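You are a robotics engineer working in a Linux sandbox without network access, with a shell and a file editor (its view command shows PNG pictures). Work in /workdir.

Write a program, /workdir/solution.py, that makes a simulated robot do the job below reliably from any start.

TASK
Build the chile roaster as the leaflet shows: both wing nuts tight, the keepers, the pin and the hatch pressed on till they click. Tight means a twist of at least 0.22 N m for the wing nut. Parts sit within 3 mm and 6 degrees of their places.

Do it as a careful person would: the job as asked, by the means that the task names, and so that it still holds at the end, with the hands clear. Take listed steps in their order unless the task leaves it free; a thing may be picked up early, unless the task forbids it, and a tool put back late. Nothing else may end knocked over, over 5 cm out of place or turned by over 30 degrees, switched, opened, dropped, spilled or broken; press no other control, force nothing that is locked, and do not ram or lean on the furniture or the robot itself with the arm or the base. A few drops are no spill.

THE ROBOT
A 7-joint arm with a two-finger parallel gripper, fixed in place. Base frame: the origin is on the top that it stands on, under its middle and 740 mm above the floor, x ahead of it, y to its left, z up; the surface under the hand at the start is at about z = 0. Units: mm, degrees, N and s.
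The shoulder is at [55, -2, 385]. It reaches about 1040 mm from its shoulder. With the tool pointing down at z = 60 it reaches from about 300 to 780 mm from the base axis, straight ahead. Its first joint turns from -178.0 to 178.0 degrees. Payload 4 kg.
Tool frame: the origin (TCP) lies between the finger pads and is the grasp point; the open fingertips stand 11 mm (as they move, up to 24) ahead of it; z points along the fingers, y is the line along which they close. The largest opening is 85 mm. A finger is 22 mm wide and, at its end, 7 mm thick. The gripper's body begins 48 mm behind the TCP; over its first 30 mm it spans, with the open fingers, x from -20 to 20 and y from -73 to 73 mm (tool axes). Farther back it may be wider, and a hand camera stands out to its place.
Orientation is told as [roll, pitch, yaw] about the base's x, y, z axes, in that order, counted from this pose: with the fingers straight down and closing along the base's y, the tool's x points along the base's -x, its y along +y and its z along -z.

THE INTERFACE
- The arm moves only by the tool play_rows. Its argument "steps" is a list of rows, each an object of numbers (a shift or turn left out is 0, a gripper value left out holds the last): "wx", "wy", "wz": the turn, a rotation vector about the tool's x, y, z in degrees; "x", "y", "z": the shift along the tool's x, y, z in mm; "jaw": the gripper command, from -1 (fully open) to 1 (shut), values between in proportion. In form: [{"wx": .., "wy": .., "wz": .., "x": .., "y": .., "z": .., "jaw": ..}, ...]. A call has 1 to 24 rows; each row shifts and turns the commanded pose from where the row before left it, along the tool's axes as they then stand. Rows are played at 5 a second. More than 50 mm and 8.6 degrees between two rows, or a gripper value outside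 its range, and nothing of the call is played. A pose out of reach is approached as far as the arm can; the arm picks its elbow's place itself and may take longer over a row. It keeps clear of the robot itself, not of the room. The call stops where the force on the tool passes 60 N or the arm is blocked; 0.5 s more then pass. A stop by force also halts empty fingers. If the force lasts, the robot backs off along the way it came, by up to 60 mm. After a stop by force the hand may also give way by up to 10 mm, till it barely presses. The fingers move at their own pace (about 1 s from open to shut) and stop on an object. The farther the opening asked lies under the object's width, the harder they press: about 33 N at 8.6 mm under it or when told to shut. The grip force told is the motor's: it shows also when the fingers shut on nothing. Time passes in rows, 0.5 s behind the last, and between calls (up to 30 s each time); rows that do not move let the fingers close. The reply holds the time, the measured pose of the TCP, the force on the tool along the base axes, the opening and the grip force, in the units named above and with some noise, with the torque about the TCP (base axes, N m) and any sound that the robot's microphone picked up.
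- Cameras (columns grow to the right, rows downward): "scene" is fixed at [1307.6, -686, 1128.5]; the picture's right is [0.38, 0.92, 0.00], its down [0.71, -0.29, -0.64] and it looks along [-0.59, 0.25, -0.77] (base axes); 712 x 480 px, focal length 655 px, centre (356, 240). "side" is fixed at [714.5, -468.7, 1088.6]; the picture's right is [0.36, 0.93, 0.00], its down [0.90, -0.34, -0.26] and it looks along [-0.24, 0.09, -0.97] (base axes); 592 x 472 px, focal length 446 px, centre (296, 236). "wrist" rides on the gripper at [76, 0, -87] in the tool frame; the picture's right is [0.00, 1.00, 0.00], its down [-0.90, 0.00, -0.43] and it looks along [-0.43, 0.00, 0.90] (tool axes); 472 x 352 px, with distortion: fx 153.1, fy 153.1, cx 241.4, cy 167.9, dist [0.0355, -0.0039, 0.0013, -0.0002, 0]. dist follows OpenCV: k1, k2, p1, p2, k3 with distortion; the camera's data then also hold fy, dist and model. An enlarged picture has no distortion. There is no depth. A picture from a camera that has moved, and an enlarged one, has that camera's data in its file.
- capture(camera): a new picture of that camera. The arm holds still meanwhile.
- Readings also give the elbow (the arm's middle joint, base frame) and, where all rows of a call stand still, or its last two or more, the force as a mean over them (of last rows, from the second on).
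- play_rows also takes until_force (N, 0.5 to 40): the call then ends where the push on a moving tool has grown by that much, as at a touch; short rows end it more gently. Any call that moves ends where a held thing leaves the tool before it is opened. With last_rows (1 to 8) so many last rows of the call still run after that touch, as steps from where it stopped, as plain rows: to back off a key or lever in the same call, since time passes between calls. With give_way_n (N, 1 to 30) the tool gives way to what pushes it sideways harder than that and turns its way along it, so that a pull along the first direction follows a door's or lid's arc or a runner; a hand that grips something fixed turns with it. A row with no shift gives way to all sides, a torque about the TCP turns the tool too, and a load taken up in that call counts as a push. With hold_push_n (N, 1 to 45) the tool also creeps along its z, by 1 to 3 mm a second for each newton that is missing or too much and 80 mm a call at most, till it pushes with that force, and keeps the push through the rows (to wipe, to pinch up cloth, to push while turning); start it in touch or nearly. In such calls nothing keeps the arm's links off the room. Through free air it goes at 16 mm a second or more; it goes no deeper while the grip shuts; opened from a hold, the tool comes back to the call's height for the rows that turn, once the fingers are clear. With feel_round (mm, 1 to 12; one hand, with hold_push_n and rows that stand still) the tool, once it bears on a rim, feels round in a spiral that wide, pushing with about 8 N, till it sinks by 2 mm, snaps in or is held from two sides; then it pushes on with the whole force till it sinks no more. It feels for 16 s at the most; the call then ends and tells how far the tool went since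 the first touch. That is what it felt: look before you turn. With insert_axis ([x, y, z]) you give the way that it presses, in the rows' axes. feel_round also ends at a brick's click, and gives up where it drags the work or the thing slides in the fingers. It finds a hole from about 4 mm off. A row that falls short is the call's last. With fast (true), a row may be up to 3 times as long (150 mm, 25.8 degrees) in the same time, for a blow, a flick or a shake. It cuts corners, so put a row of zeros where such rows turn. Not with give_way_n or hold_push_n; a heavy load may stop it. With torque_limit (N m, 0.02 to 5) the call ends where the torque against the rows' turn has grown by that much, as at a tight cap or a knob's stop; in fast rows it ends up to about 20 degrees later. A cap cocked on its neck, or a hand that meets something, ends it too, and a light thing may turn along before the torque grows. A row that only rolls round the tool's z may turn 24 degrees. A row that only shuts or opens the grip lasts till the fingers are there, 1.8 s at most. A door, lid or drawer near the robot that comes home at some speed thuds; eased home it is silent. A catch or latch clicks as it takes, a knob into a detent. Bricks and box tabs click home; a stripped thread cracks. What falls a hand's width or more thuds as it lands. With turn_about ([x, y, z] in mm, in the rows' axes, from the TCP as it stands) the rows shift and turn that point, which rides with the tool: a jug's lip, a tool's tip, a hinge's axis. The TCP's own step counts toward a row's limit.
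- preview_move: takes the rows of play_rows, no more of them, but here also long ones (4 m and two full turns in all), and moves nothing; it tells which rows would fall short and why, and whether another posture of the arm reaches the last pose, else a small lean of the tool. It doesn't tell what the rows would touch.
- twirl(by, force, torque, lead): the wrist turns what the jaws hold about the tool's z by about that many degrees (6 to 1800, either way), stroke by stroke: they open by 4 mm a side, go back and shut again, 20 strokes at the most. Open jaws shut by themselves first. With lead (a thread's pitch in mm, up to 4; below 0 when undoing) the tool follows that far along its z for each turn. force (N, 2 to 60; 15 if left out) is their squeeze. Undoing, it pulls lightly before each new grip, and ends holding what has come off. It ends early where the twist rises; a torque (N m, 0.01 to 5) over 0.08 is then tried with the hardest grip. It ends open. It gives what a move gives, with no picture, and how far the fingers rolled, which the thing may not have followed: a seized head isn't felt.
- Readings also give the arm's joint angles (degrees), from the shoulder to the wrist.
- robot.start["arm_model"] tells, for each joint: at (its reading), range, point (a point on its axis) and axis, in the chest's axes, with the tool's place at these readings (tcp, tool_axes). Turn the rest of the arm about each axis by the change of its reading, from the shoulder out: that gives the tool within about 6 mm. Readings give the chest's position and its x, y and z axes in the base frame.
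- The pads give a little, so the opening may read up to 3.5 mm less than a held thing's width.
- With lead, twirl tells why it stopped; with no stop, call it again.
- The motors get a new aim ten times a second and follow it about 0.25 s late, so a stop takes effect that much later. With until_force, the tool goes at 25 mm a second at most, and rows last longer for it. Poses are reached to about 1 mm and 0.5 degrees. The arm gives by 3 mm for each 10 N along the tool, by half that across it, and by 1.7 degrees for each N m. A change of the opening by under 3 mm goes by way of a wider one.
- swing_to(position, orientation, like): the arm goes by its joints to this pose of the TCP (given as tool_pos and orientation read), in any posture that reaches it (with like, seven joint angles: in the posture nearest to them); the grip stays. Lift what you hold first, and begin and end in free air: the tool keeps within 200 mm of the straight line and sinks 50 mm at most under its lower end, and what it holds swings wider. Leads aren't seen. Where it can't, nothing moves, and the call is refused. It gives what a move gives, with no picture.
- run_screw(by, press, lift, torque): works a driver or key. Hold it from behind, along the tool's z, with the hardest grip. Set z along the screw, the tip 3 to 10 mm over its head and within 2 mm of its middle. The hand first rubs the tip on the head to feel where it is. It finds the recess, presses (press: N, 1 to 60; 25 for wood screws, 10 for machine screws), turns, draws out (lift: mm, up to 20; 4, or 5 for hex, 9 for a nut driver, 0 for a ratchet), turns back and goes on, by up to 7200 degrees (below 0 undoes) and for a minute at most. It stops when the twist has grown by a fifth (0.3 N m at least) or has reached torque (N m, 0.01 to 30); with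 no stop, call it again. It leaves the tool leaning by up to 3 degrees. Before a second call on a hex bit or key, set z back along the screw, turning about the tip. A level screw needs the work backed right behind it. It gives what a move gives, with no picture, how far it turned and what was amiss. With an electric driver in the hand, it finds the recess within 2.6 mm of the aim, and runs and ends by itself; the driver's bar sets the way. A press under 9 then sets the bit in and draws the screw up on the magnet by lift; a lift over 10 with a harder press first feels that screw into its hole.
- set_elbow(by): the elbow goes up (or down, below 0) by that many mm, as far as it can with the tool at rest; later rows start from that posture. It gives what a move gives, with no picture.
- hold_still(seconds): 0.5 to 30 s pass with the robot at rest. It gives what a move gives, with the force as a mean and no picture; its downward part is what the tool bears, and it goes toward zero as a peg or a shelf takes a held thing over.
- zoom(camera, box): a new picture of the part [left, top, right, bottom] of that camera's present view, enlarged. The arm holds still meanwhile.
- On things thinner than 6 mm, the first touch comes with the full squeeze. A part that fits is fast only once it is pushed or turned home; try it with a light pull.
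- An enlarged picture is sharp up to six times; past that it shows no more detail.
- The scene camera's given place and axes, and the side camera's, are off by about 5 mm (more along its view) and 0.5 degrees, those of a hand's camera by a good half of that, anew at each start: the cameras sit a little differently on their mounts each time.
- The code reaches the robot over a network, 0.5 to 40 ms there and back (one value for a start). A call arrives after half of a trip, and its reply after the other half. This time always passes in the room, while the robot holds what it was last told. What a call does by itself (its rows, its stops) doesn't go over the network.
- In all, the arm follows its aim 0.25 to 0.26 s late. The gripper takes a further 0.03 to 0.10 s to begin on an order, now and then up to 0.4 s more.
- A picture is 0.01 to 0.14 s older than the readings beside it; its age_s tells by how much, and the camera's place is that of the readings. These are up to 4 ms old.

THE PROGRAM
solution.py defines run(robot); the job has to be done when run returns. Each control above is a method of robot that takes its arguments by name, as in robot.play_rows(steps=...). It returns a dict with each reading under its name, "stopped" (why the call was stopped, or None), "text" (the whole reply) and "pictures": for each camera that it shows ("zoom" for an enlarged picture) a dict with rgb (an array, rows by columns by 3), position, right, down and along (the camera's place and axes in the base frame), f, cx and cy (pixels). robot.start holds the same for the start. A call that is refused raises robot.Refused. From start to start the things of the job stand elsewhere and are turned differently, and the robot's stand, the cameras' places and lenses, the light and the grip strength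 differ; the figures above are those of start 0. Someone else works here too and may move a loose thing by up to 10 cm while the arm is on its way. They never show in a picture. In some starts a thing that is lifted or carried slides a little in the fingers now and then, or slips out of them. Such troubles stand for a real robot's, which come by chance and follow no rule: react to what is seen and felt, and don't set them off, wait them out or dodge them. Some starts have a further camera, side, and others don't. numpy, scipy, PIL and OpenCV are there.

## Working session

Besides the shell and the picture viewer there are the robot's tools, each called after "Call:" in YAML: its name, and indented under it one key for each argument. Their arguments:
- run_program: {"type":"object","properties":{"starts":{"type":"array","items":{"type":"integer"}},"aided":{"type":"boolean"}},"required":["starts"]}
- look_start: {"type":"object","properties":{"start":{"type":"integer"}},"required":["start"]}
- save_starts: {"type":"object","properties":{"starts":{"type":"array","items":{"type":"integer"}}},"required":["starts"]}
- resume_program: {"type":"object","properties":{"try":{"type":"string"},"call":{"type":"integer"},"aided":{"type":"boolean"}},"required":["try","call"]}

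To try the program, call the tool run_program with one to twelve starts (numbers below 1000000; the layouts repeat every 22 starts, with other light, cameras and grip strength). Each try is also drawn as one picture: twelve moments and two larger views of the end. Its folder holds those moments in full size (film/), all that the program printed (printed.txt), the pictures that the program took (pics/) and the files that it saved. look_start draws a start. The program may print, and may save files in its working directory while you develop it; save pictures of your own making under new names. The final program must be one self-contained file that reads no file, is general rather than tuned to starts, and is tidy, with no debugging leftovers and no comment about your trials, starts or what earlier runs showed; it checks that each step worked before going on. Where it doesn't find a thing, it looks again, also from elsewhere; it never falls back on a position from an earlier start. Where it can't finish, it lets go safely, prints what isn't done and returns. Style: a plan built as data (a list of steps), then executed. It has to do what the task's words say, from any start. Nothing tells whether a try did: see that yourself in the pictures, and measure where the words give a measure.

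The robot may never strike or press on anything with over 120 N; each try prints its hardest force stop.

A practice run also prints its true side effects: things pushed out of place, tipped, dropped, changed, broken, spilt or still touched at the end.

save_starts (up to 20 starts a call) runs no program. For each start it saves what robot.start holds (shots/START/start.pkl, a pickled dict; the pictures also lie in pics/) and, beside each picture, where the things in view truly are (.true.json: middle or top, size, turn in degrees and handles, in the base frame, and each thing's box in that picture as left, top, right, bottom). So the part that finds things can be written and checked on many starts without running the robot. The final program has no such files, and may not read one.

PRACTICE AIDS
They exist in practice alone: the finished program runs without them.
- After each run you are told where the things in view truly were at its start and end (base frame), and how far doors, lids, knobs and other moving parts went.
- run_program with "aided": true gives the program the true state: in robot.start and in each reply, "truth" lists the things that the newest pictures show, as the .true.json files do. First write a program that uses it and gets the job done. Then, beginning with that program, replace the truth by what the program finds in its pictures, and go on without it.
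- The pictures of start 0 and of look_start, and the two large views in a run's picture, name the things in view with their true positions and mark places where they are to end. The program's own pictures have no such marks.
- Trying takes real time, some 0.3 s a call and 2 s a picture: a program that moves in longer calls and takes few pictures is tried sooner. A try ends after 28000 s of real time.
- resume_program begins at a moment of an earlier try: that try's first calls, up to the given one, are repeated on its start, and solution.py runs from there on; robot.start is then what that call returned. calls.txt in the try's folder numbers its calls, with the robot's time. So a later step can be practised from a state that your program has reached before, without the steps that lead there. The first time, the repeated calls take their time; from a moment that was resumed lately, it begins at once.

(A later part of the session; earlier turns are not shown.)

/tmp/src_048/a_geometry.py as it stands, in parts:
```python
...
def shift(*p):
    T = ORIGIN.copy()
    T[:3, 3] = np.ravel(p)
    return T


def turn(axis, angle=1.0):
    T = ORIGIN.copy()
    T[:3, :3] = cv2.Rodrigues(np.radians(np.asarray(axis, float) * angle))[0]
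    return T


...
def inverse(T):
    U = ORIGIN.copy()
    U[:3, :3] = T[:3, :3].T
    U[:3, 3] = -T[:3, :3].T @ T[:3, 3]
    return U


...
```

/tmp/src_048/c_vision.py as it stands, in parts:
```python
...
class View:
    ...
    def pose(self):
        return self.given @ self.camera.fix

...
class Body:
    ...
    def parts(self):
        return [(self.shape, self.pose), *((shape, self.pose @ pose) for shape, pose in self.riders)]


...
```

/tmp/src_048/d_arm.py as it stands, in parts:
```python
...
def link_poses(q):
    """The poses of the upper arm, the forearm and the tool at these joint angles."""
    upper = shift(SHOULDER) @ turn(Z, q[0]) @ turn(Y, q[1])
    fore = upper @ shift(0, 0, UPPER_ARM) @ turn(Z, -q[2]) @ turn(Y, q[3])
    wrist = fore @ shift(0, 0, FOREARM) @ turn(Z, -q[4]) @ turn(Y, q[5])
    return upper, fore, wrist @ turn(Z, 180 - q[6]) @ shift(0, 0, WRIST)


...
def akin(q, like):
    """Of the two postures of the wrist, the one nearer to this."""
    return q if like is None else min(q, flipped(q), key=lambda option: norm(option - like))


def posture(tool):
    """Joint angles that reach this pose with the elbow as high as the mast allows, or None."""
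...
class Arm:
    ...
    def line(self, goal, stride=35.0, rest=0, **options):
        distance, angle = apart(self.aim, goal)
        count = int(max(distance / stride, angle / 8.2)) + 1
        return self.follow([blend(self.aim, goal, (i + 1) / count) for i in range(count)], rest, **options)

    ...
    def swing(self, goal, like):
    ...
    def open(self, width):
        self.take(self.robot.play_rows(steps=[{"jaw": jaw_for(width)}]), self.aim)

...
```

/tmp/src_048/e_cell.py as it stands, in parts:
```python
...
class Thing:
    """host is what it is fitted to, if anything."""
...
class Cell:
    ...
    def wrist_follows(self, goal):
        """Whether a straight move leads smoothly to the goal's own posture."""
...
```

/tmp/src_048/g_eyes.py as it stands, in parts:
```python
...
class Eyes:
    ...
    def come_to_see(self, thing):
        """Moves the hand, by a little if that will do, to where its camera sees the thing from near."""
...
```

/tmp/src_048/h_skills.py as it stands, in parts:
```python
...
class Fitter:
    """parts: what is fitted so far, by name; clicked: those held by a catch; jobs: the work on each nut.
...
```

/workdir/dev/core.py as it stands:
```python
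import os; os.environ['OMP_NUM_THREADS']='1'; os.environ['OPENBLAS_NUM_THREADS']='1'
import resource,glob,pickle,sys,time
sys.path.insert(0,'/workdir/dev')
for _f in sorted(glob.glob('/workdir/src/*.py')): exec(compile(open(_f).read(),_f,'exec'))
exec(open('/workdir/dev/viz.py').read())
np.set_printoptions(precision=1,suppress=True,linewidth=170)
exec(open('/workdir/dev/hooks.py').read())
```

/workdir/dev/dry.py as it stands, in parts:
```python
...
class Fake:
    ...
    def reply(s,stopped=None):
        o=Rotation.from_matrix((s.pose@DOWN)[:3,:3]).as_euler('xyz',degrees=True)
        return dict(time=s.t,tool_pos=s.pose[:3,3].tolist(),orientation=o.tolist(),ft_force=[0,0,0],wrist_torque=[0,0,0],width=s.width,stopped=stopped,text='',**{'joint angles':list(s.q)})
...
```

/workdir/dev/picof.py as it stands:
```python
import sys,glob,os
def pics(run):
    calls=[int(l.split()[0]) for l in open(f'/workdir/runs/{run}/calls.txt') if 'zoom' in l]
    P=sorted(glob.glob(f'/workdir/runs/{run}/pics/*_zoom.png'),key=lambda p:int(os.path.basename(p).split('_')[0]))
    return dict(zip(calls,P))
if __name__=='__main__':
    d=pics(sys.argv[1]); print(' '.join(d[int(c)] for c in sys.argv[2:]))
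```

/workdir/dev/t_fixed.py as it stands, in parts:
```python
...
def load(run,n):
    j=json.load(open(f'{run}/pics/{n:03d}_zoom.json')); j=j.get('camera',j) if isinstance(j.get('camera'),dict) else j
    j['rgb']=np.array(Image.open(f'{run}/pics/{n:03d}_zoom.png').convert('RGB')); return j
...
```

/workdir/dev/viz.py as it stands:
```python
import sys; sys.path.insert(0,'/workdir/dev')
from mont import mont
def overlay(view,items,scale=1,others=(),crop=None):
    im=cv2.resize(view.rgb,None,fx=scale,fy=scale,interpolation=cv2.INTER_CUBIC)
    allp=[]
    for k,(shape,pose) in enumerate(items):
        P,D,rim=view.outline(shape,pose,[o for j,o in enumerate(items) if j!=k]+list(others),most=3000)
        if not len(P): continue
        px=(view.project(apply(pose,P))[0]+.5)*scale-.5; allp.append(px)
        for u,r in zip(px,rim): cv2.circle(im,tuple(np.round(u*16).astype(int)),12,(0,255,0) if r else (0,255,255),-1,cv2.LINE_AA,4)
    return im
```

```bash
cd /workdir; cp /tmp/built_048.py solution.py; ls runs/048_start200/film; awk '$2>1230 && $2<1480 {printf "%s %s %s;", $1, $2, substr($4,1,1)}' runs/048_start200/calls.txt; echo; sed -n 80,225p src/e_cell.py
```

```text
00_0s.png
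01_67s.png
02_103s.png
03_168s.png
04_259s.png
05_370s.png
06_568s.png
07_747s.png
08_920s.png
09_1141s.png
10_1333s.png
11_1613s.png
797 1230.5 p;798 1231.4 p;799 1232.4 p;800 1234.5 p;801 1235.5 p;802 1236.6 p;803 1238.6 p;804 1239.7 p;805 1239.8 z;806 1239.8 z;807 1239.8 z;808 1240.8 p;809 1241.8 p;810 1244.2 s;811 1245.7 p;812 1245.8 z;813 1246.6 p;814 1249.9 p;815 1251.8 p;816 1253.3 p;817 1255.1 p;818 1256.3 p;819 1257.5 p;820 1264.2 s;821 1265.8 p;822 1265.8 z;823 1265.9 z;824 1265.9 z;825 1267.0 p;826 1267.9 p;827 1268.8 p;828 1271.1 p;829 1272.0 p;830 1273.6 p;831 1275.5 p;832 1276.7 p;833 1276.7 z;834 1276.8 z;835 1278.0 p;836 1278.0 z;837 1278.1 z;838 1278.1 z;839 1280.1 p;840 1283.5 p;841 1284.2 p;842 1287.4 p;843 1288.5 p;844 1291.3 p;845 1292.2 p;846 1294.2 p;847 1295.4 p;848 1295.4 z;849 1295.4 z;850 1295.5 z;851 1296.8 p;852 1297.9 p;853 1298.7 p;854 1301.8 p;855 1303.0 p;856 1305.1 p;857 1306.0 p;858 1308.0 p;859 1309.2 p;860 1309.2 z;861 1309.2 z;862 1309.3 z;863 1310.6 p;864 1311.7 p;865 1312.5 p;866 1315.6 p;867 1316.8 p;868 1318.9 p;869 1319.8 p;870 1321.8 p;871 1323.0 p;872 1323.0 z;873 1323.1 z;874 1323.1 z;875 1324.7 p;876 1327.5 s;877 1328.7 p;878 1328.7 z;879 1329.4 p;880 1332.6 p;881 1333.9 p;882 1335.5 p;883 1337.3 p;884 1343.8 s;885 1344.5 p;886 1346.3 p;887 1346.4 z;888 1346.4 z;889 1346.4 z;890 1346.5 z;891 1346.5 z;892 1346.6 z;893 1346.6 z;894 1346.7 z;895 1346.7 z;896 1346.8 z;897 1346.8 z;898 1346.8 z;899 1346.9 z;900 1347.1 z;901 1347.2 z;902 1347.2 z;903 1347.2 z;904 1347.3 z;905 1347.3 z;906 1347.4 z;907 1347.4 z;908 1347.5 z;909 1352.1 p;910 1352.1 z;911 1352.1 z;912 1352.2 z;913 1354.5 p;914 1354.5 z;915 1354.6 z;916 1354.6 z;917 1357.2 p;918 1357.2 z;919 1357.3 z;920 1357.3 z;921 1358.8 p;922 1364.7 s;923 1370.7 s;924 1372.2 p;925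 1372.2 z;926 1372.3 z;927 1372.3 z;928 1373.1 p;929 1376.5 p;930 1377.6 p;931 1379.2 p;932 1380.4 p;933 1384.8 s;934 1388.8 s;935 1392.9 s;936 1394.1 p;937 1394.1 z;938 1394.2 z;939 1394.2 z;940 1395.3 p;941 1396.2 p;942 1397.2 p;943 1398.5 p;944 1403.9 p;945 1404.8 p;946 1406.0 p;947 1406.7 p;948 1407.8 p;949 1408.8 p;950 1409.7 p;951 1411.7 p;952 1413.3 p;953 1413.3 z;954 1413.4 z;955 1413.4 z;956 1415.0 p;957 1415.1 z;958 1415.1 z;959 1416.4 p;960 1418.5 p;961 1421.0 s;962 1423.2 s;963 1424.3 p;964 1424.4 z;965 1424.4 z;966 1424.5 z;967 1424.5 z;968 1424.6 z;969 1424.6 z;970 1424.7 z;971 1424.7 z;972 1424.8 z;973 1424.8 z;974 1424.8 z;975 1424.9 z;976 1424.9 z;977 1425.1 z;978 1425.2 z;979 1425.2 z;980 1425.3 z;981 1425.3 z;982 1425.3 z;983 1425.4 z;984 1425.4 z;985 1425.5 z;986 1427.6 p;987 1427.7 z;988 1427.7 z;989 1427.7 z;990 1430.0 p;991 1436.9 s;992 1438.7 p;993 1438.7 z;994 1438.7 z;995 1439.5 p;996 1442.9 p;997 1444.0 p;998 1445.6 p;999 1447.2 p;1000 1448.4 p;1001 1449.6 p;1002 1457.1 s;1003 1459.2 p;1004 1462.6 p;1005 1463.5 p;1006 1464.5 p;1007 1466.4 p;1008 1466.4 z;1009 1466.5 z;1010 1466.5 z;1011 1467.6 p;1012 1469.9 p;1013 1469.9 z;1014 1469.9 z;1015 1470.0 z;1016 1470.9 p;1017 1474.2 p;1018 1475.6 p;1019 1477.1 p;1020 1478.9 p;1021 1479.7 p;
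    def room(self, shapes, within, skip=()):
        """How near these shapes come to anything on the table, if nearer than within."""
        things = [thing for thing in self.things if thing is not self.held and thing not in skip]
        middles, radii = np.array([thing.middle for thing in things]), [thing.shape.radius for thing in things]
        for shape, pose in shapes:
            for i in np.flatnonzero(shape.distance(apply(inverse(pose), middles)) - radii < within):
                within = gap(shape, pose, things[i].shape, things[i].pose, within)
                if within <= 0:
                    return within
        return within

    def note_table(self):
        """Notes what is known to be table top: all between the things that stand on it."""
        points = [thing.middle for thing in self.things]
        points += [corner for kind in ("base", "leaflet") for corner in self.one(kind).corners if corner[2] < 15]
        self.table = ConvexHull(np.array(points)[:, :2]).equations

    def inside(self, points):
        """How far within the known table top these points are."""
        return -(points[:, :2] @ self.table[:, :2].T + self.table[:, 2]).max(1)

    def spot_costs(self, thing, spots, margin=12):
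        """How cramped, how near the table's edge and how hard to reach each of these places is for the thing."""
        inside, points = self.inside(spots), np.c_[spots, np.full(len(spots), 12)]
        room = np.min([other.shape.distance(apply(inverse(other.pose), points)) for other in self.things if other is not thing], 0)
        cost = np.maximum(0, 70 + thing.shape.radius - room) / 25 + np.maximum(0, 60 - inside) / 25
        cost += ((norm(spots - SHOULDER[:2]) - 500) / 170) ** 2
        return np.where((inside > margin) & (room > (thing.shape.high - thing.shape.low).min() / 2 + 10), cost, np.inf)

    def free_spots(self, thing, count=1):
        """The best places to put the thing down, well apart, each with its cost."""
        grid = np.mgrid[-200:800:20, -700:700:20].reshape(2, -1).T
        cost, spots = self.spot_costs(thing, grid), []
        while len(spots) < count and cost.min() < np.inf:
            spots.append((cost.min(), grid[cost.argmin()]))
            cost[norm(grid - spots[-1][1]) < 100] = np.inf
        return spots

    def behind(self, q):
        """How far the elbow, the wrist or the tool reach into the unseen room behind the leaflet."""
        _, fore, tool = link_poses(q)
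        depths = apply(inverse(self.one("leaflet").pose), [SHOULDER, fore[:3, 3], *apply(tool, [(0, 0, 0), (0, 0, -WRIST)])])[:, 1]
        return depths[1:].max() - max(depths[0] + 60, 110)

    def arm_is_free(self, q, allowance=0.0):
        """Whether the arm keeps clear of the things on the table; the robot itself minds its stand."""
        forearm = [(LINKS[1], link_poses(q)[1])]
        return self.behind(q) < allowance and lowest(forearm) > 20 and self.room(forearm, 12, self.every("stand")) >= 12

    def can_reach(self, tool):
        q = posture(tool)
        return q is not None and self.arm_is_free(q)

    def line_is_free(self, start, goal):
        """Whether a straight move keeps clear; at its ends it may be as near to things as they are."""
        distance, angle = apart(start, goal)
        ends = [self.room(self.moving(end), 12) for end in (start, goal)]
        near = np.array([2, 4, 6.5]) / max(distance, 14)
        for t in [*near[:3 * (ends[0] < 12)], *np.linspace(0, 1, int(distance / 9 + angle / 8) + 3)[1:-1]]:
            margin = min(12, ends[0] + 0.05 * t * distance, ends[1] + 0.05 * (1 - t) * distance) - 1
            margin = max(margin, 0.1) if min(ends) > 0.1 else margin
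            shapes = self.moving(blend(start, goal, t))
            if self.room(shapes, 12) < margin or lowest(shapes) < -1:
                return False
        return True

    def way_out(self, tool, level):
        """Poses that lead in straight moves from this one into the open, with all over this level; None if there are none."""
        floor, start = lowest(self.moving(tool)), self.room(self.moving(tool), OPEN)
        least, order, seen = min(2.5, max(start - 0.5, min(start, 0.1))), itertools.count(), set()
        queue = [(0, 0, 0, (0, 0, 0), [], False)]
        while queue and len(seen) < 250:
            *_, cost, node, path, in_reach = heapq.heappop(queue)
            pose = shift(LATTICE * np.array(node)) @ tool
            if node in seen or in_reach and not self.can_reach(pose):
                continue
            room = self.room(self.moving(pose), OPEN)
            if path and (room < least or not self.line_is_free(path[-1], pose)):
                continue
            seen.add(node)
            path, in_reach = [*path, pose], self.can_reach(pose)
            if room >= OPEN and floor + LATTICE * node[2] >= level and (in_reach or not any(node)):
                return self.straightened(path)
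            for step in itertools.product((-1, 0, 1), (-1, 0, 1), (0, 1)):
                after, spent = tuple(np.add(node, step)), cost + norm(np.array(step, float)) * (1 + max(0, 10 - room) / 5)
                rest = max(0, (level - floor) / LATTICE - after[2]) + (OPEN - room) / LATTICE
                heapq.heappush(queue, (spent + 2 * rest, next(order), spent, after, path, in_reach))
        return None

    def straightened(self, path):
        """The path without the corners that can be cut."""
        for i in range(len(path) - 1, 1, -1):
            if self.line_is_free(path[0], path[i]) and all(self.can_reach(blend(path[0], path[i], t)) for t in (0.3, 0.6)):
                return [path[0], *self.straightened(path[i:])]
        return [path[0], *self.straightened(path[1:])] if len(path) > 2 else path

    def swing_is_free(self, first, last):
        allowance = max(0.0, self.behind(first)) + 20
        for q in np.linspace(first, last, int(np.abs(last - first).max() / 3) + 2):
            shapes = self.moving(link_poses(q)[2])
            if lowest(shapes) < 30 or self.room(shapes, OPEN) < OPEN - 8 or not self.arm_is_free(q, allowance):
                return False
        return True

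    def wrist_follows(self, goal):
        """Whether a straight move leads smoothly to the goal's own posture."""
        q, path = self.arm.joints, [posture(blend(self.arm.pose, goal, t)) for t in (0.25, 0.5, 0.75, 1)]
        for step in path:
            if step is None or abs(roll(akin(step, q)) - roll(q)) > 75:
                return False
            q = akin(step, q)
        return q is path[-1] and abs(self.arm.joints[2]) < 40

    def travel(self, goal, rest=2):
        """Takes the tool to the goal: straight if that is near and free, else up, across and down."""
        arm = self.arm
        distance, angle = apart(arm.pose, goal)
        if distance < 170 and angle < 125 and self.wrist_follows(goal) and self.line_is_free(arm.pose, goal):
            return arm.move(goal, rest=rest)
        for level in range(ALL_CLEAR if distance > 150 else 55, 440, 40):
            out, into = self.way_out(arm.pose, level), self.way_out(goal, level)
            if not out or not into or posture(goal) is None:
                break
            for pose in out[1:]:
                arm.move(pose, 30, rest=1)
            last = akin(posture(into[-1]), posture(goal))
            note("  way", level, len(out), len(into), arm.joints.round(), last.round())
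            if self.swing_is_free(arm.joints, last):
                self.swing(last)
                for pose in into[-2:0:-1]:
                    arm.move(pose, 20, rest=1)
                return arm.move(goal, rest=rest)
        raise NoWay("there is no free way for the arm")

    def swing(self, last):
        """Goes by the joints to this posture, in stages, and by straight moves where the robot won't swing."""
        arm = self.arm
        stages = np.linspace(arm.joints, last, int(np.abs(last - arm.joints)[[0, 4]].max() / 50) + 2)
        for first, q in zip(stages, stages[1:]):
            if not arm.swing(link_poses(q)[2], q):
                for step in np.linspace(first, q, int(np.abs(q - first).max() / 25) + 2)[1:]:
                    arm.move(link_poses(step)[2])
```

View /workdir/runs/048_start200/film.png

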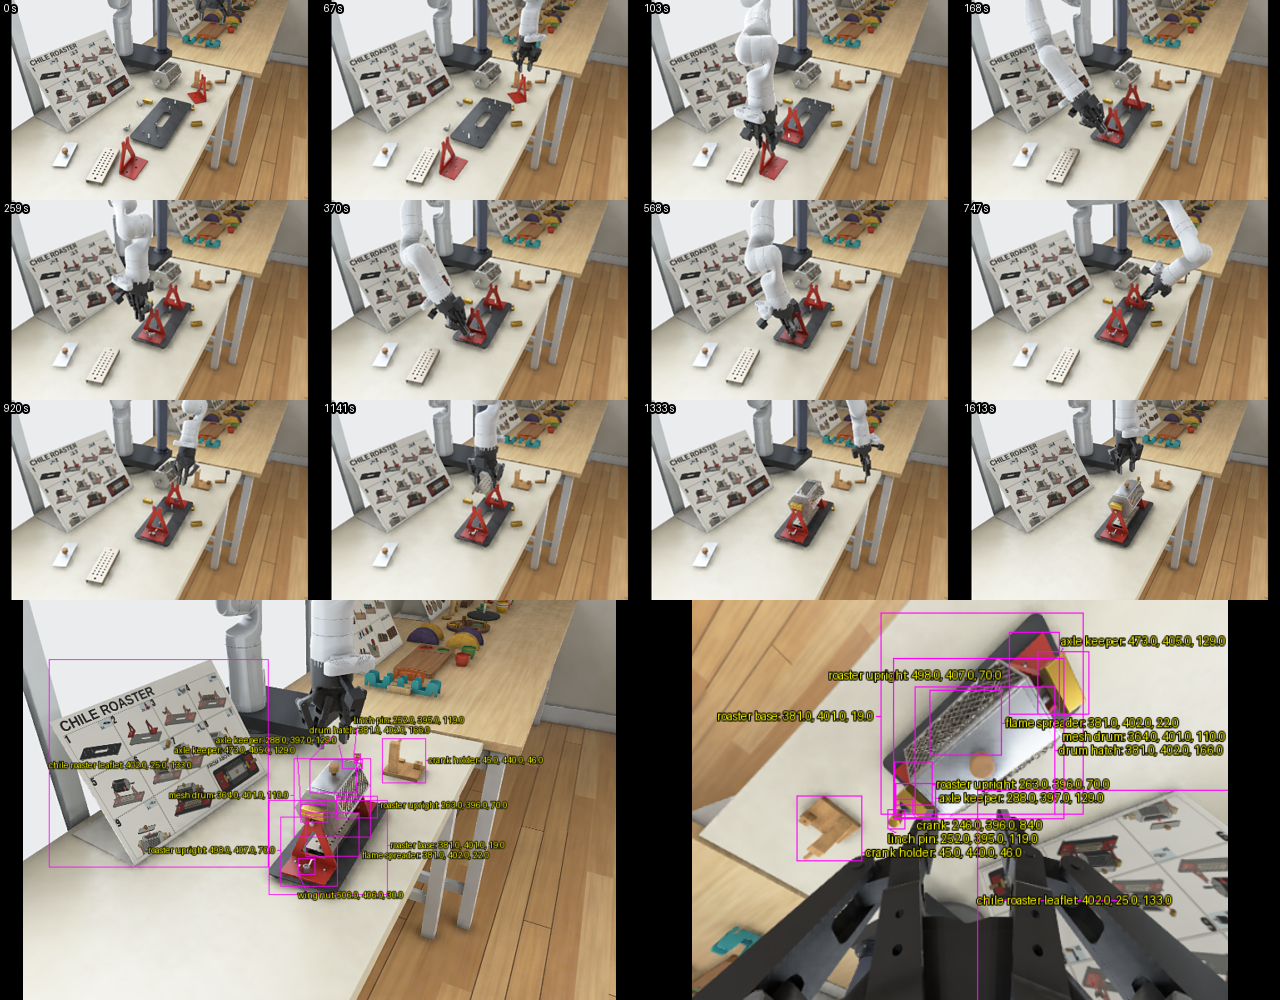

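```bash
cd /workdir; cat src/g_eyes.py; python - <<'E'
exec(open('/workdir/dev/core.py').read())
from picof import pics
d=pics('048_start200')
j0=json.load(open('runs/048_start200/pics/000_wrist.json'))
def cam(j):
    P=np.eye(4); P[:3,:3]=np.array([j['right'],j['down'],j['along']]).T; P[:3,3]=j['position']; return P
M=np.eye(4); M[:3,:3]=np.array([[0,1,0],[-0.9,0,-0.43],[-0.43,0,0.9]]).T; M[:3,:3]=Rotation.from_matrix(M[:3,:3]).as_matrix(); M[:3,3]=[76,0,-87]
for c in sorted(d):
    if 924<c<990:
        j=json.load(open(d[c][:-3]+'json')); T=cam(j)@inverse(M)
        if j['position'][2]<650: print(c,d[c][-13:],T[:3,3],'z',T[:3,2].round(2).tolist(),'q',posture(T))
E
```

```text
# ----------------------------------------------------------------------------
# Looking: enlarged pictures of things, and their poses from these.
# ----------------------------------------------------------------------------

IN_FINGERS = (4, 8, 3, 1.5, 0.6, 3)
DRUM_PLAY = (10, 0.1, 0.2, 1.0, 0.5, 0.2)
ROLLS = (0, 7, -7, 15, -15, 24, -24)            # guesses at how far the drum has rolled in its forks
LOCALLY = (0.01, 0.01, 0.01, 1.5, 1.5, 1.5)     # how far a corrected fixed camera may be off in one enlarged picture
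SEEN, WELL_SEEN, PLAIN = 0.5, 0.6, 0.85         # shares of a thing's edges that lie on edges in the pictures


def stitch(tiles, f):
    """One picture of focal length f from a square of overlapping enlarged ones, evened out in brightness."""
    low = np.array([[-np.array([t["cx"], t["cy"]]) * f / t["f"] for t in row] for row in tiles])
    high = low + [[np.array(t["rgb"].shape[1::-1]) * f / t["f"] for t in row] for row in tiles]
    corner = np.array([low[:, 0, 0].max(), low[0, :, 1].max()])
    width, height = (np.array([high[:, -1, 0].min(), high[-1, :, 1].min()]) - corner).astype(int)
    canvas = np.zeros((height, width, 3), np.float16)
    for tile, start, end in zip(itertools.chain(*tiles), (low - corner).reshape(-1, 2), (high - corner).reshape(-1, 2)):
        (left, top), (right, bottom), ratio = np.maximum(start, 0).astype(int), end.astype(int), f / tile["f"]
        window = canvas[top:bottom, left:right]
        to = np.c_[ratio * np.eye(2), start - (left, top) + (ratio - 1) / 2]
        part = cv2.warpAffine(np.float32(tile["rgb"]) + 1, to, window.shape[1::-1], borderMode=cv2.BORDER_REPLICATE)
        shared = (window[..., 1] > 0) & (np.abs(part[..., 1] - 130) < 85)
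        window[:] = part * (np.median(window[shared] / part[shared], 0) if shared.sum() > 50 else 1)
    canvas *= np.mean([tile["rgb"].mean() for tile in itertools.chain(*tiles)]) / canvas.mean(dtype=float)
    return {**tiles[0][0], "rgb": np.minimum(canvas, 255), "f": f, "cx": -corner[0], "cy": -corner[1]}


class Eyes:
    def __init__(self, cell):
        self.cell, self.arm = cell, cell.arm
        pictures = cell.robot.start["pictures"]
        self.fixed = [name for name in pictures if name != "wrist"]
        self.cameras = {name: Camera((0.6, 0.6, 0.6, 5, 5, 10), 0.35) for name in self.fixed}
        self.cameras["wrist"] = Camera((0.3, 0.3, 0.3, 3, 3, 4))
        self.whole = {name: View(pictures[name], self.cameras[name]) for name in pictures}
        self.mount = inverse(self.arm.pose) @ self.whole["wrist"].given

    def prospect(self, name, tool=None):
        """The whole view that a camera would have, with what of the robot stands in it."""
        view, tool = self.whole[name], self.arm.pose if tool is None else tool
        view.blockers = [(hand_at(self.arm.width, name != "wrist"), tool)]
        if name == "wrist":
            view.given = tool @ self.mount
        else:
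            view.blockers += self.arm.links()
        return view

    def enlarged(self, name, corner, size):
        area = np.r_[corner, corner + size].round().astype(int).tolist()
        return self.cell.robot.zoom(camera=name, box=area)["pictures"]["zoom"]

    def zoom(self, name, points, margin=8.0):
        """An enlarged picture that holds these points and a margin of so many mm."""
        whole = self.prospect(name)
        pixels, depth = whole.project(points)
        low, high = np.clip([pixels.min(0), pixels.max(0)], 0, whole.size)
        size = whole.size * np.clip(((high - low + 2 * margin * whole.f / np.median(depth)) / whole.size).max(), 1 / 6, 1)
        corner = np.clip((low + high - size) / 2, 0, whole.size - size)
        camera = self.cameras[name] if name == "wrist" else replace(self.cameras[name], doubt=LOCALLY)
        return View(self.enlarged(name, corner, size), camera, whole.blockers)

    def panorama(self, name):
        """A fixed camera's whole view, or the hand's view over its fingers, enlarged tile by tile."""
        whole = self.prospect(name)
        across, down = ((0.165, 0.485), (0, 0.325)) if name == "wrist" else ((0, 0.325, 0.65),) * 2
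        tiles = [[self.enlarged(name, whole.size * (u, v), 0.35 * whole.size) for u in across] for v in down]
        return View(stitch(tiles, whole.f / 0.35), self.cameras[name], whole.blockers)

    def share_seen(self, name, thing, tool=None):
        """How much of the thing's outline the camera has in plain sight."""
        view = self.prospect(name, tool)
        points = apply(thing.pose, thing.shape.cloud[::4])
        return np.mean(view.contains(view.project(points)[0]) & view.unblocked(points, self.cell.scenery(thing)))

    def close_ups(self, thing, margin, points=None):
        """Pictures of the thing, or of these points on it, from each fixed camera that sees it and last from the hand."""
        names = [name for name in self.fixed if self.share_seen(name, thing) > 0.25]
        return [self.zoom(name, thing.corners if points is None else points, margin) for name in [*names, "wrist"]]

    def go_and_see(self, thing, distance, floor=40, spins=range(-150, 151, 30)):
        """Goes to the handiest pose over this floor from which the hand's camera sees the thing; returns whether it did."""
        cell, options = self.cell, []
        aside = cross(unit((thing.middle - SHOULDER) * (1, 1, 0)), Z)
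        for tilt, spin in itertools.product((0, 20, 40, 55, -20), spins):
            tool = turn(aside, tilt) @ frame(aside, -Z) @ turn(Z, spin)
            tool = placed(tool, thing.middle - apply(tool, apply(self.mount, (0, -0.2 * distance, distance))))
            q = posture(tool)
            if q is not None:
                steep = angle_between(apply(tool, self.mount[:3, 3]) - thing.middle, Z)
                options.append((np.abs(q - self.arm.joints).max() / 60 + (steep / 25) ** 2, tool))
        for _, tool in sorted(options, key=lambda option: option[0]):
            shapes, margin = cell.moving(tool), 25 if floor < 100 else 50
            if lowest(shapes) > floor and cell.room(shapes, margin) >= margin and cell.can_reach(tool):
                if self.share_seen("wrist", thing, tool) > 0.5:
                    cell.travel(tool)
                    return True
        return False

    def come_to_see(self, thing):
        """Moves the hand, by a little if that will do, to where its camera sees the thing from near."""
        cell, here = self.cell, self.arm.pose
        over = thing.corners[:, 2].max() - lowest(cell.moving(here))
        options = []
        for x, y, z in itertools.product((0, -35, 35, -70), (0, -30, 30), (14, 45)):
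            move = (over + z) * Z + (here[:3, :2] @ (x, y)) * (1, 1, 0)
            if norm(here[:2, 3] + move[:2] - thing.middle[:2]) < 110:
                options.append((norm(move) / 400 - self.share_seen("wrist", thing, shift(move) @ here), shift(move) @ here))
        for cost, tool in sorted(options, key=lambda option: option[0]):
            if cost < -0.45 and cell.can_reach(tool) and cell.room(cell.moving(tool), 4) >= 4 and cell.line_is_free(here, tool):
                return self.arm.move(tool, rest=2)
        if not any(self.go_and_see(thing, distance) for distance in (180, 230, 300)):
            raise Setback(f"there is no place from which to see the {thing.kind}")

    def refit(self, thing, views, doubt, guesses=None, reach=6.0, **options):
        """The best fit from the thing's pose or from these poses, of which the first is the likeliest."""
        bodies = []
        for guess in guesses or [thing.pose]:
            bodies.append(Body(thing.shape, guess, doubt, **options))
            fit(bodies[-1:], views, self.cell.scenery(thing), reach=reach)
            if bodies[-1].support > PLAIN:
                break
        trace(thing.kind, sorted(bodies, key=lambda body: -body.support - 0.06 * (body is bodies[0]))[:1], views, [thing.pose], len(bodies))
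        return max(bodies, key=lambda body: body.support + 0.06 * (body is bodies[0]))

    def refit_build(self, views):
        """Finds the base again, near or farther off, by all that is fast on it; returns whether it was seen."""
        cell, base, bodies = self.cell, self.cell.one("base"), []
        fast = [thing for thing in cell.things if thing.host and thing.kind in ("upright", "spreader", "keeper")]
        riders = [(thing.shape, inverse(base.pose) @ thing.pose) for thing in fast]
        for doubt in (3, 8, 16):
            bodies.append(Body(base.shape, base.pose, (0.01, 0.01, doubt / 5, doubt, doubt, 0.01), riders=riders))
            fit(bodies[-1:], views, cell.scenery(base, *fast), [view.camera for view in views if view.camera.doubt is LOCALLY], 2 * doubt)
            if bodies[-1].support > 0.7:
                break
        body = max(bodies, key=lambda body: body.support)
        trace("build", [body], views, [base.pose], len(bodies))
        if body.support > SEEN:
            cell.move(base, body.pose)
        return body.support > SEEN

    def confirm(self, thing):
        """Finds a loose thing again from where the hand is, or gives it up as lost."""
        if thing.lies_flat:
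            views = [self.zoom("wrist", thing.corners, 12)]
            body = self.refit(thing, views, ON_TABLE, reach=8)
        if not thing.lies_flat or body.support < PLAIN:
            views = self.close_ups(thing, 12)
            body = self.refit(thing, views, (4, 4, 6, 4, 4, 1), reach=8)
        thing.pose = body.pose
        if body.support < WELL_SEEN:
            self.cell.things.remove(thing)
            raise Setback(f"the {thing.kind} isn't where it was")
        if thing.kind == "keeper":
            self.confirm_way_up(thing, views[-1])

    def confirm_way_up(self, keeper, view):
        """A keeper's outline is much the same whichever long face is up, but its seam and its pocket tell."""
        shape, bodies = make_keeper(detailed=True), []
        for pose in keeper.pose @ [ORIGIN, *LOOKALIKES["keeper"]]:
            pose = shift(0, 0, lowest([(shape, keeper.pose)]) - lowest([(shape, pose)])) @ pose
            bodies.append(Body(shape, pose @ turn(Z, 180 * (pose[2, 0] > 0.5)), ON_TABLE))
            fit(bodies[-1:], [view], self.cell.scenery(keeper), reach=3)
        best = max(bodies, key=lambda body: body.samples * (3 * body.support - 2) + 15 * (body is bodies[0]))
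        note("way up", [round(body.samples * (3 * body.support - 2)) for body in bodies])
        if best is not bodies[0]:
            keeper.pose = best.pose
            raise Setback("the keeper lies on another face")

    def examine(self, drum):
        """Finds how the drum lies in its forks; returns the views of it."""
        self.come_to_see(drum)
        views = self.close_ups(drum, 15)
        self.refit_build(views)
        guesses = [drum.pose @ turn(X, angle) for angle in ROLLS]
        body = self.refit(drum, views, DRUM_PLAY, guesses, axes=drum.pose[:3, :3])
        if body.support < 0.4:
            raise Setback("the drum isn't seen in its forks")
        self.cell.move(drum, body.pose)
        return views

    def inspect(self, thing, station):
        """Finds a part that was let go at or over its station, if need be by a search round it, or gives it up as lost."""
        cell, doubt = self.cell, (4, 4, 6, 1.5, 1.5, 2)
        thing.pose = station.pose
        self.come_to_see(thing)
        views = self.close_ups(thing, 25)
        self.refit_build(views)
        axis, angles = (X, ROLLS) if thing.kind == "drum" else (station.along, (0, 25, -25, 55, -55, 90))
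        guesses = [shift(-share * station.stroke * station.way) @ station.pose @ turn(axis, angle)
                   for angle in angles for share in (0, 0.4, 0.8)]
        body = self.refit(thing, views, doubt, guesses)
        if body.support < 0.7:
            if any(self.go_and_see(thing, distance, ALL_CLEAR) for distance in (230, 300)):
                views += self.close_ups(thing, 40)
            found = locate(thing.kind, [Clues(view, [], 0.7) for view in views], cell.scenery(thing),
                           lambda points: points[:, 2] > 0, scattered(thing.shape, station.pose))[1]
            body = self.refit(thing, views, doubt, guesses[:1] + [body.pose] + [found] * (found is not None))
        thing.pose = body.pose
        if body.support < WELL_SEEN:
            cell.things.remove(thing)
            raise Setback(f"the {thing.kind} isn't seen at its place")

    def sight(self):
        """Finds the thing in the fingers, and what it goes on, in the same pictures."""
        cell, thing, tool = self.cell, self.cell.held, self.arm.pose
        views = self.close_ups(thing, 25)
        if not self.refit_build(views):
            raise Setback("the base isn't where it was")
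        pads = (0, 0, tip_reach(self.arm.width) - 7)
        guesses = [shift(0, 0, -slide) @ tool @ turn_about(pads, Y, swing) @ cell.in_hand
                   for swing in (0, -15, 15, -35, 35, -60, 60) for slide in (0, 7)]
        body = self.refit(thing, views, IN_FINGERS, guesses, axes=tool[:3, :3], pivot=apply(inverse(cell.in_hand), pads))
        if body.support < (WELL_SEEN if apart(body.pose, guesses[0])[1] < 10 else PLAIN):
            raise Setback(f"the {thing.kind} isn't seen well in the fingers")
        thing.pose, cell.in_hand = body.pose, inverse(tool) @ body.pose
927 /987_zoom.png [175.7 456.5  87.8] z [0.55, 0.44, -0.71] q [ 83.9  58.2 -20.7 128.6 -60.7 -62.2  98.5]
939 /999_zoom.png [215.  384.1 126.7] z [-0.03, 0.48, -0.88] q [ 55.5  38.9  -0.  136.9  42.9 -25.2 -96.1]
955 1016_zoom.png [305.4 331.4 231.8] z [-0.05, 0.49, -0.87] q [ 34.8  22.3   0.  127.7 -61.7  29.   24.3]
958 1019_zoom.png [271.8 304.5 196.8] z [-0.05, 0.49, -0.87] q [ 34.2  25.   -0.  137.2 -84.1  25.6  50. ]
964 1025_zoom.png [247.1 271.3 233.9] z [0.21, 0.27, -0.94] q [ 56.5   9.7  -0.  141.3   7.7   9.  -40.5]
965 1026_zoom.png [247.1 271.3 233.9] z [0.21, 0.27, -0.94] q [ 56.5   9.7  -0.  141.3   7.7   9.  -40.5]
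966 1027_zoom.png [247.1 271.3 233.9] z [0.21, 0.27, -0.94] q [ 56.5   9.7  -0.  141.3   7.6   9.  -40.5]
967 1028_zoom.png [247.1 271.3 233.9] z [0.21, 0.27, -0.94] q [ 56.5   9.7  -0.  141.3   7.6   9.  -40.5]
989 1050_zoom.png [317.2 356.7 236. ] z [0.21, 0.27, -0.94] q [ 54.7  20.4   0.  123.    2.5  16.7 -34.2]
```

```bash
cd /workdir; cat > solution.py <<'E'
exec(open('/workdir/dev/core.py').read())
from picof import pics
def run(robot):
    d=pics('048_start200'); arm=Arm(robot)
    def cam(j):
        P=np.eye(4); P[:3,:3]=Rotation.from_matrix(np.array([j['right'],j['down'],j['along']]).T).as_matrix(); P[:3,3]=j['position']; return P
    M=inverse(arm.pose)@cam(robot.start['pictures']['wrist'])
    T={c:cam(json.load(open(d[c][:-3]+'json')))@inverse(M) for c in (939,955,958,964)}
    def show(t): print(t,arm.pose[:3,3],arm.joints.round(),arm.reply['elbow'],arm.stopped)
    up=shift(0,0,110)@T[939]; q=akin(posture(up),posture(T[939]))
    for s in np.linspace(arm.joints,q,4)[1:]: print(arm.swing(link_poses(s)[2],s))
    show('up'); arm.line(T[939],rest=1); show(939)
    on=shift(42,2,0)@T[939]; arm.line(on,5); show('on'); arm.line(on@shift(0,0,-STAND_OFF),15,rest=2); show('off')
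    arm.line(T[955],rest=2); show(955); arm.line(T[958],rest=2); show(958)
E
```

```text
(no output)
```

Call:
run_program:
  starts: [200]
  aided: true

```text
start 200: the program ran to its end; ended at 24 s after 8 calls; force stops 0; side effects: none; picture: runs/053_start200/film.png
truly, at the start (base frame, mm): roaster base middle [393.0, 393.0, 19.0], turned -179.0 degrees; roaster upright middle [161.0, 454.0, 56.0], turned -46.0 degrees; roaster upright middle [658.0, 414.0, 56.0], turned 90.0 degrees; flame spreader middle [697.0, 323.0, 8.0], turned -167.0 degrees; mesh drum middle [81.0, 272.0, 46.0], turned 176.0 degrees; crank middle [-30.0, 518.0, 35.0], turned -61.0 degrees; wing nut middle [503.0, 289.0, 11.0], turned -13.0 degrees; axle keeper middle [296.0, 270.0, 9.0], turned -177.0 degrees; wing nut middle [332.0, 251.0, 11.0], turned 91.0 degrees; axle keeper middle [356.0, 522.0, 9.0], turned -145.0 degrees; drum hatch middle [713.0, 173.0, 15.0], turned 22.0 degrees; linch pin middle [261.0, 473.0, 19.0], turned 37.0 degrees; crank holder middle [45.0, 440.0, 46.0], turned 180.0 degrees
truly, at the end (base frame, mm): roaster base middle [393.0, 393.0, 19.0], turned -179.0 degrees; roaster upright middle [161.0, 454.0, 56.0], turned -46.0 degrees; roaster upright middle [658.0, 414.0, 56.0], turned 90.0 degrees; flame spreader middle [697.0, 323.0, 8.0], turned -167.0 degrees; mesh drum middle [81.0, 272.0, 46.0], turned 176.0 degrees; crank middle [-30.0, 518.0, 35.0], turned -61.0 degrees; wing nut middle [503.0, 289.0, 11.0], turned -13.0 degrees; axle keeper middle [296.0, 270.0, 9.0], turned -177.0 degrees; wing nut middle [332.0, 251.0, 11.0], turned 91.0 degrees; axle keeper middle [356.0, 522.0, 9.0], turned -145.0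 degrees; drum hatch middle [713.0, 173.0, 15.0], turned 22.0 degrees; linch pin middle [261.0, 473.0, 19.0], turned 37.0 degrees; crank holder middle [45.0, 440.0, 46.0], turned 180.0 degrees; chile roaster leaflet middle [402.0, 25.0, 133.0], turned 174.0 degrees
True
True
True
up [214.1 384.1 236.8] [  58.   18.    3.  132.  108.  -19. -166.] [132.0, 109.7, 783.4] None
939 [214.1 383.9 127.9] [  65.   39.   13.  137.   54.  -31. -108.] [176.1, 237.0, 712.7] None
on [256.1 386.9 126.4] [  57.   40.   10.  132.   64.  -28. -113.] [212.5, 221.7, 708.0] None
off [257.  353.2 188.4] [  49.   27.    5.  135.   86.  -23. -132.] [187.3, 140.9, 757.3] None
955 [304.7 331.7 231.2] [  51.   23.   20.  129.  111.  -36. -149.] [169.0, 122.7, 772.6] None
958 [271.2 303.5 196.7] [  46.   25.   15.  138.   94.  -32. -128.] [189.4, 126.7, 768.7] None
```

```bash
cd /workdir; python - <<'E'
s=open('solution.py').read()
s=s.replace("arm=Arm(robot)","f=Fitter(robot); arm=f.arm; cell=f.cell")
s+='''    B=shift(381,401,0)@turn(Z,-178); base=Thing('base',B); base.host=cell.one('stand'); cell.things.append(base); f.parts['base']=base
    cell.things.append(Thing('leaflet',shift(402,25,0)@turn(Z,174)@shift(0,-96,0)))
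    for st in PLAN:
        if isinstance(st,Fit) and st.kind not in('pin','hatch'):
            t=Thing(st.kind,f.parts[st.host].pose@st.place); t.host=f.parts[st.host]; f.parts[st.name]=t; cell.things.append(t)
    mv=arm.move
    def move(goal,*a,**k):
        print('move',goal[:3,3],posture(goal),cell.wrist_follows(goal)); mv(goal,*a,**k)
    arm.move=move
    for n in ('drum','crank','drum','crank'):
        try: f.eyes.come_to_see(f.parts[n])
        except Setback as e: show(n); robot.capture(camera='scene'); return
        show(n)
'''
open('solution.py','w').write(s)
E
```

```text
(no output)
```

Call:
run_program:
  starts: [200]
  aided: true

```text
start 200: the program ran to its end; ended at 30 s after 12 calls; force stops 0; side effects: none; picture: runs/054_start200/film.png
truly, at the start (base frame, mm): roaster base middle [393.0, 393.0, 19.0], turned -179.0 degrees; roaster upright middle [161.0, 454.0, 56.0], turned -46.0 degrees; roaster upright middle [658.0, 414.0, 56.0], turned 90.0 degrees; flame spreader middle [697.0, 323.0, 8.0], turned -167.0 degrees; mesh drum middle [81.0, 272.0, 46.0], turned 176.0 degrees; crank middle [-30.0, 518.0, 35.0], turned -61.0 degrees; wing nut middle [503.0, 289.0, 11.0], turned -13.0 degrees; axle keeper middle [296.0, 270.0, 9.0], turned -177.0 degrees; wing nut middle [332.0, 251.0, 11.0], turned 91.0 degrees; axle keeper middle [356.0, 522.0, 9.0], turned -145.0 degrees; drum hatch middle [713.0, 173.0, 15.0], turned 22.0 degrees; linch pin middle [261.0, 473.0, 19.0], turned 37.0 degrees; crank holder middle [45.0, 440.0, 46.0], turned 180.0 degrees
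truly, at the end (base frame, mm): roaster base middle [393.0, 393.0, 19.0], turned -179.0 degrees; roaster upright middle [161.0, 454.0, 56.0], turned -46.0 degrees; roaster upright middle [658.0, 414.0, 56.0], turned 90.0 degrees; flame spreader middle [697.0, 323.0, 8.0], turned -167.0 degrees; mesh drum middle [81.0, 272.0, 46.0], turned 176.0 degrees; crank middle [-30.0, 518.0, 35.0], turned -61.0 degrees; wing nut middle [503.0, 289.0, 11.0], turned -13.0 degrees; axle keeper middle [296.0, 270.0, 9.0], turned -177.0 degrees; wing nut middle [332.0, 251.0, 11.0], turned 91.0 degrees; axle keeper middle [356.0, 522.0, 9.0], turned -145.0 degrees; drum hatch middle [713.0, 173.0, 15.0], turned 22.0 degrees; linch pin middle [261.0, 473.0, 19.0], turned 37.0 degrees; chile roaster leaflet middle [402.0, 25.0, 133.0], turned 174.0 degrees; crank holder middle [45.0, 440.0, 46.0], turned 180.0 degrees
True
True
True
up [214.1 384.1 236.8] [  58.   18.    3.  132.  108.  -19. -166.] [132.0, 109.7, 783.4] None
939 [214.4 383.5 128. ] [  65.   39.   13.  137.   54.  -31. -108.] [176.1, 238.0, 712.7] None
on [256.2 386.9 126.4] [  57.   40.   10.  132.   64.  -28. -113.] [209.2, 221.1, 709.1] None
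off [257.6 353.3 187.9] [  50.   27.    6.  135.   86.  -24. -131.] [191.1, 143.7, 757.6] None
955 [304.3 332.3 231.2] [  51.   23.   20.  128.  112.  -36. -150.] [168.2, 121.6, 770.2] None
958 [271.9 304.  196.7] [  45.   25.   15.  138.   95.  -32. -129.] [190.3, 124.7, 762.9] None
move [306.8 306.6 234.3] [ 30.9  20.9   0.  129.5 -60.2  30.5  26.4] False
drum [308.3 304.8 234.5] [  49.   22.   23.  130.  113.  -39. -146.] [168.5, 114.3, 772.0] None
move [273.4 302.2 199.6] [ 33.7  24.5  -0.  136.9 -81.6  25.8  47.7] False
crank [274.2 301.2 199. ] [  48.   25.   18.  137.   97.  -34. -130.] [184.2, 129.1, 765.2] None
move [307.4 329.9 234.3] [ 34.4  22.1  -0.  127.2 -60.1  29.5  22.7] False
drum [309.2 329.7 233.9] [  54.   23.   26.  128.  112.  -39. -149.] [165.9, 133.2, 769.9] None
move [276.  301.  199.6] [ 33.2  24.6   0.  136.6 -80.8  26.   47.4] False
crank [277.3 300.5 199.2] [  50.   26.   22.  137.   97.  -36. -130.] [182.8, 138.3, 762.9] None
```

```bash
cd /workdir; python - <<'E'
s=open('solution.py').read()
s=s[:s.index("    up=shift(0,0,110)")]+'''    print(robot.start['joint angles'],list(robot.start['pictures']))
    q=posture(T[964])
    for q2 in (22,18,15,13,11,9.7):
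        p=q.copy(); p[1]=q2; p[3]-=q2-9.7
        try: arm.swing(link_poses(p)[2],p); arm.move(arm.aim,rest=2)
        except Setback: show(q2); break
        show(q2)
    for c in robot.start['pictures']: robot.capture(camera=c)
    p=np.array([45,50,0,40,0,95,0.]); arm.swing(link_poses(p)[2],p); show('out'); robot.capture(camera='wrist')
    p=np.array([45,55,0,100,0,105,0.]); p[1]=35; p[3]=75; arm.swing(link_poses(p)[2],p); show('out'); robot.capture(camera='wrist')
    p=np.array([60,45,0,70,90,100,0.]); arm.swing(link_poses(p)[2],p); show('out'); robot.capture(camera='wrist')
'''
open('solution.py','w').write(s)
E
python - <<'E'
exec(open('/workdir/dev/core.py').read())
for p in ([45,50,0,40,0,95,0.],[45,35,0,75,0,105,0],[60,45,0,70,90,100,0.]):
    T=link_poses(np.array(p))[2]; print(T[:3,3],T[:3,2])
E
```

```text
[491.2 431.2 347.2] [-0.1 -0.1 -1. ]
[314.  254.  368.6] [-0.4 -0.4 -0.8]
[590.9 309.9 572.4] [ 0.8 -0.6  0.1]
```

```bash
cd /workdir; python - <<'E'
s=open('solution.py').read()
s=s[:s.index("    p=np.array([45,50,0,40")]+'''    for p in ([50,35,0,90,0,60,0.],[50,42,0,80,0,110,0.],[50,42,0,80,0,110,90.]):
        p=np.array(p); arm.swing(link_poses(p)[2],p); show('out'); robot.capture(camera='wrist')
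'''
open('solution.py','w').write(s)
E
```

```text
(no output)
```

Call:
run_program:
  starts: [200]
  aided: true

```text
start 200: the program ran to its end; ended at 30 s after 21 calls; force stops 0; side effects: none; picture: runs/055_start200/film.png
truly, at the start (base frame, mm): roaster base middle [393.0, 393.0, 19.0], turned -179.0 degrees; roaster upright middle [161.0, 454.0, 56.0], turned -46.0 degrees; roaster upright middle [658.0, 414.0, 56.0], turned 90.0 degrees; flame spreader middle [697.0, 323.0, 8.0], turned -167.0 degrees; mesh drum middle [81.0, 272.0, 46.0], turned 176.0 degrees; crank middle [-30.0, 518.0, 35.0], turned -61.0 degrees; wing nut middle [503.0, 289.0, 11.0], turned -13.0 degrees; axle keeper middle [296.0, 270.0, 9.0], turned -177.0 degrees; wing nut middle [332.0, 251.0, 11.0], turned 91.0 degrees; axle keeper middle [356.0, 522.0, 9.0], turned -145.0 degrees; drum hatch middle [713.0, 173.0, 15.0], turned 22.0 degrees; linch pin middle [261.0, 473.0, 19.0], turned 37.0 degrees; crank holder middle [45.0, 440.0, 46.0], turned 180.0 degrees
truly, at the end (base frame, mm): roaster base middle [393.0, 393.0, 19.0], turned -179.0 degrees; roaster upright middle [161.0, 454.0, 56.0], turned -46.0 degrees; roaster upright middle [658.0, 414.0, 56.0], turned 90.0 degrees; flame spreader middle [697.0, 323.0, 8.0], turned -167.0 degrees; mesh drum middle [81.0, 272.0, 46.0], turned 176.0 degrees; crank middle [-30.0, 518.0, 35.0], turned -61.0 degrees; wing nut middle [503.0, 289.0, 11.0], turned -13.0 degrees; axle keeper middle [296.0, 270.0, 9.0], turned -177.0 degrees; wing nut middle [332.0, 251.0, 11.0], turned 91.0 degrees; axle keeper middle [356.0, 522.0, 9.0], turned -145.0 degrees; drum hatch middle [713.0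, 173.0, 15.0], turned 22.0 degrees; linch pin middle [261.0, 473.0, 19.0], turned 37.0 degrees; chile roaster leaflet middle [402.0, 25.0, 133.0], turned 174.0 degrees; crank holder middle [45.0, 440.0, 46.0], turned 180.0 degrees
[86.4, 24.3, -7.7, 89.9, 3.4, 66.1, 85.2] ['scene', 'wrist', 'side']
22 [293.7 343.5 209.1] [ 58.  22.   2. 129.   3.   9. -36.] [144.4, 131.7, 773.9] None
18 [279.4 320.4 219.2] [ 56.  18.  -0. 133.   8.   9. -41.] [137.1, 104.0, 785.7] None
15 [267.  302.1 225.7] [ 56.  15.   0. 136.   8.   9. -41.] [122.8, 87.9, 790.7] None
13 [259.1 291.  228.5] [ 57.  13.   0. 138.   8.   9. -41.] [117.4, 77.7, 798.7] None
11 [251.8 278.4 232.3] [ 56.  11.  -0. 140.   8.   9. -41.] [109.9, 64.4, 793.4] None
9.7 [246.4 270.7 233.9] [ 56.  10.  -0. 142.   8.   9. -41.] [101.9, 54.6, 797.5] None
out [363.5 361.7 241. ] [49. 35. -2. 90.  1. 60. -0.] [226.0, 177.4, 729.0] None
out [255.3 233.3 341. ] [ 49.  42.  -2.  80.   1. 110.  -1.] [250.2, 209.3, 697.5] None
out [255.5 233.  340.7] [ 50.  42.   0.  80.   0. 110.  90.] [246.2, 211.2, 696.4] None
```

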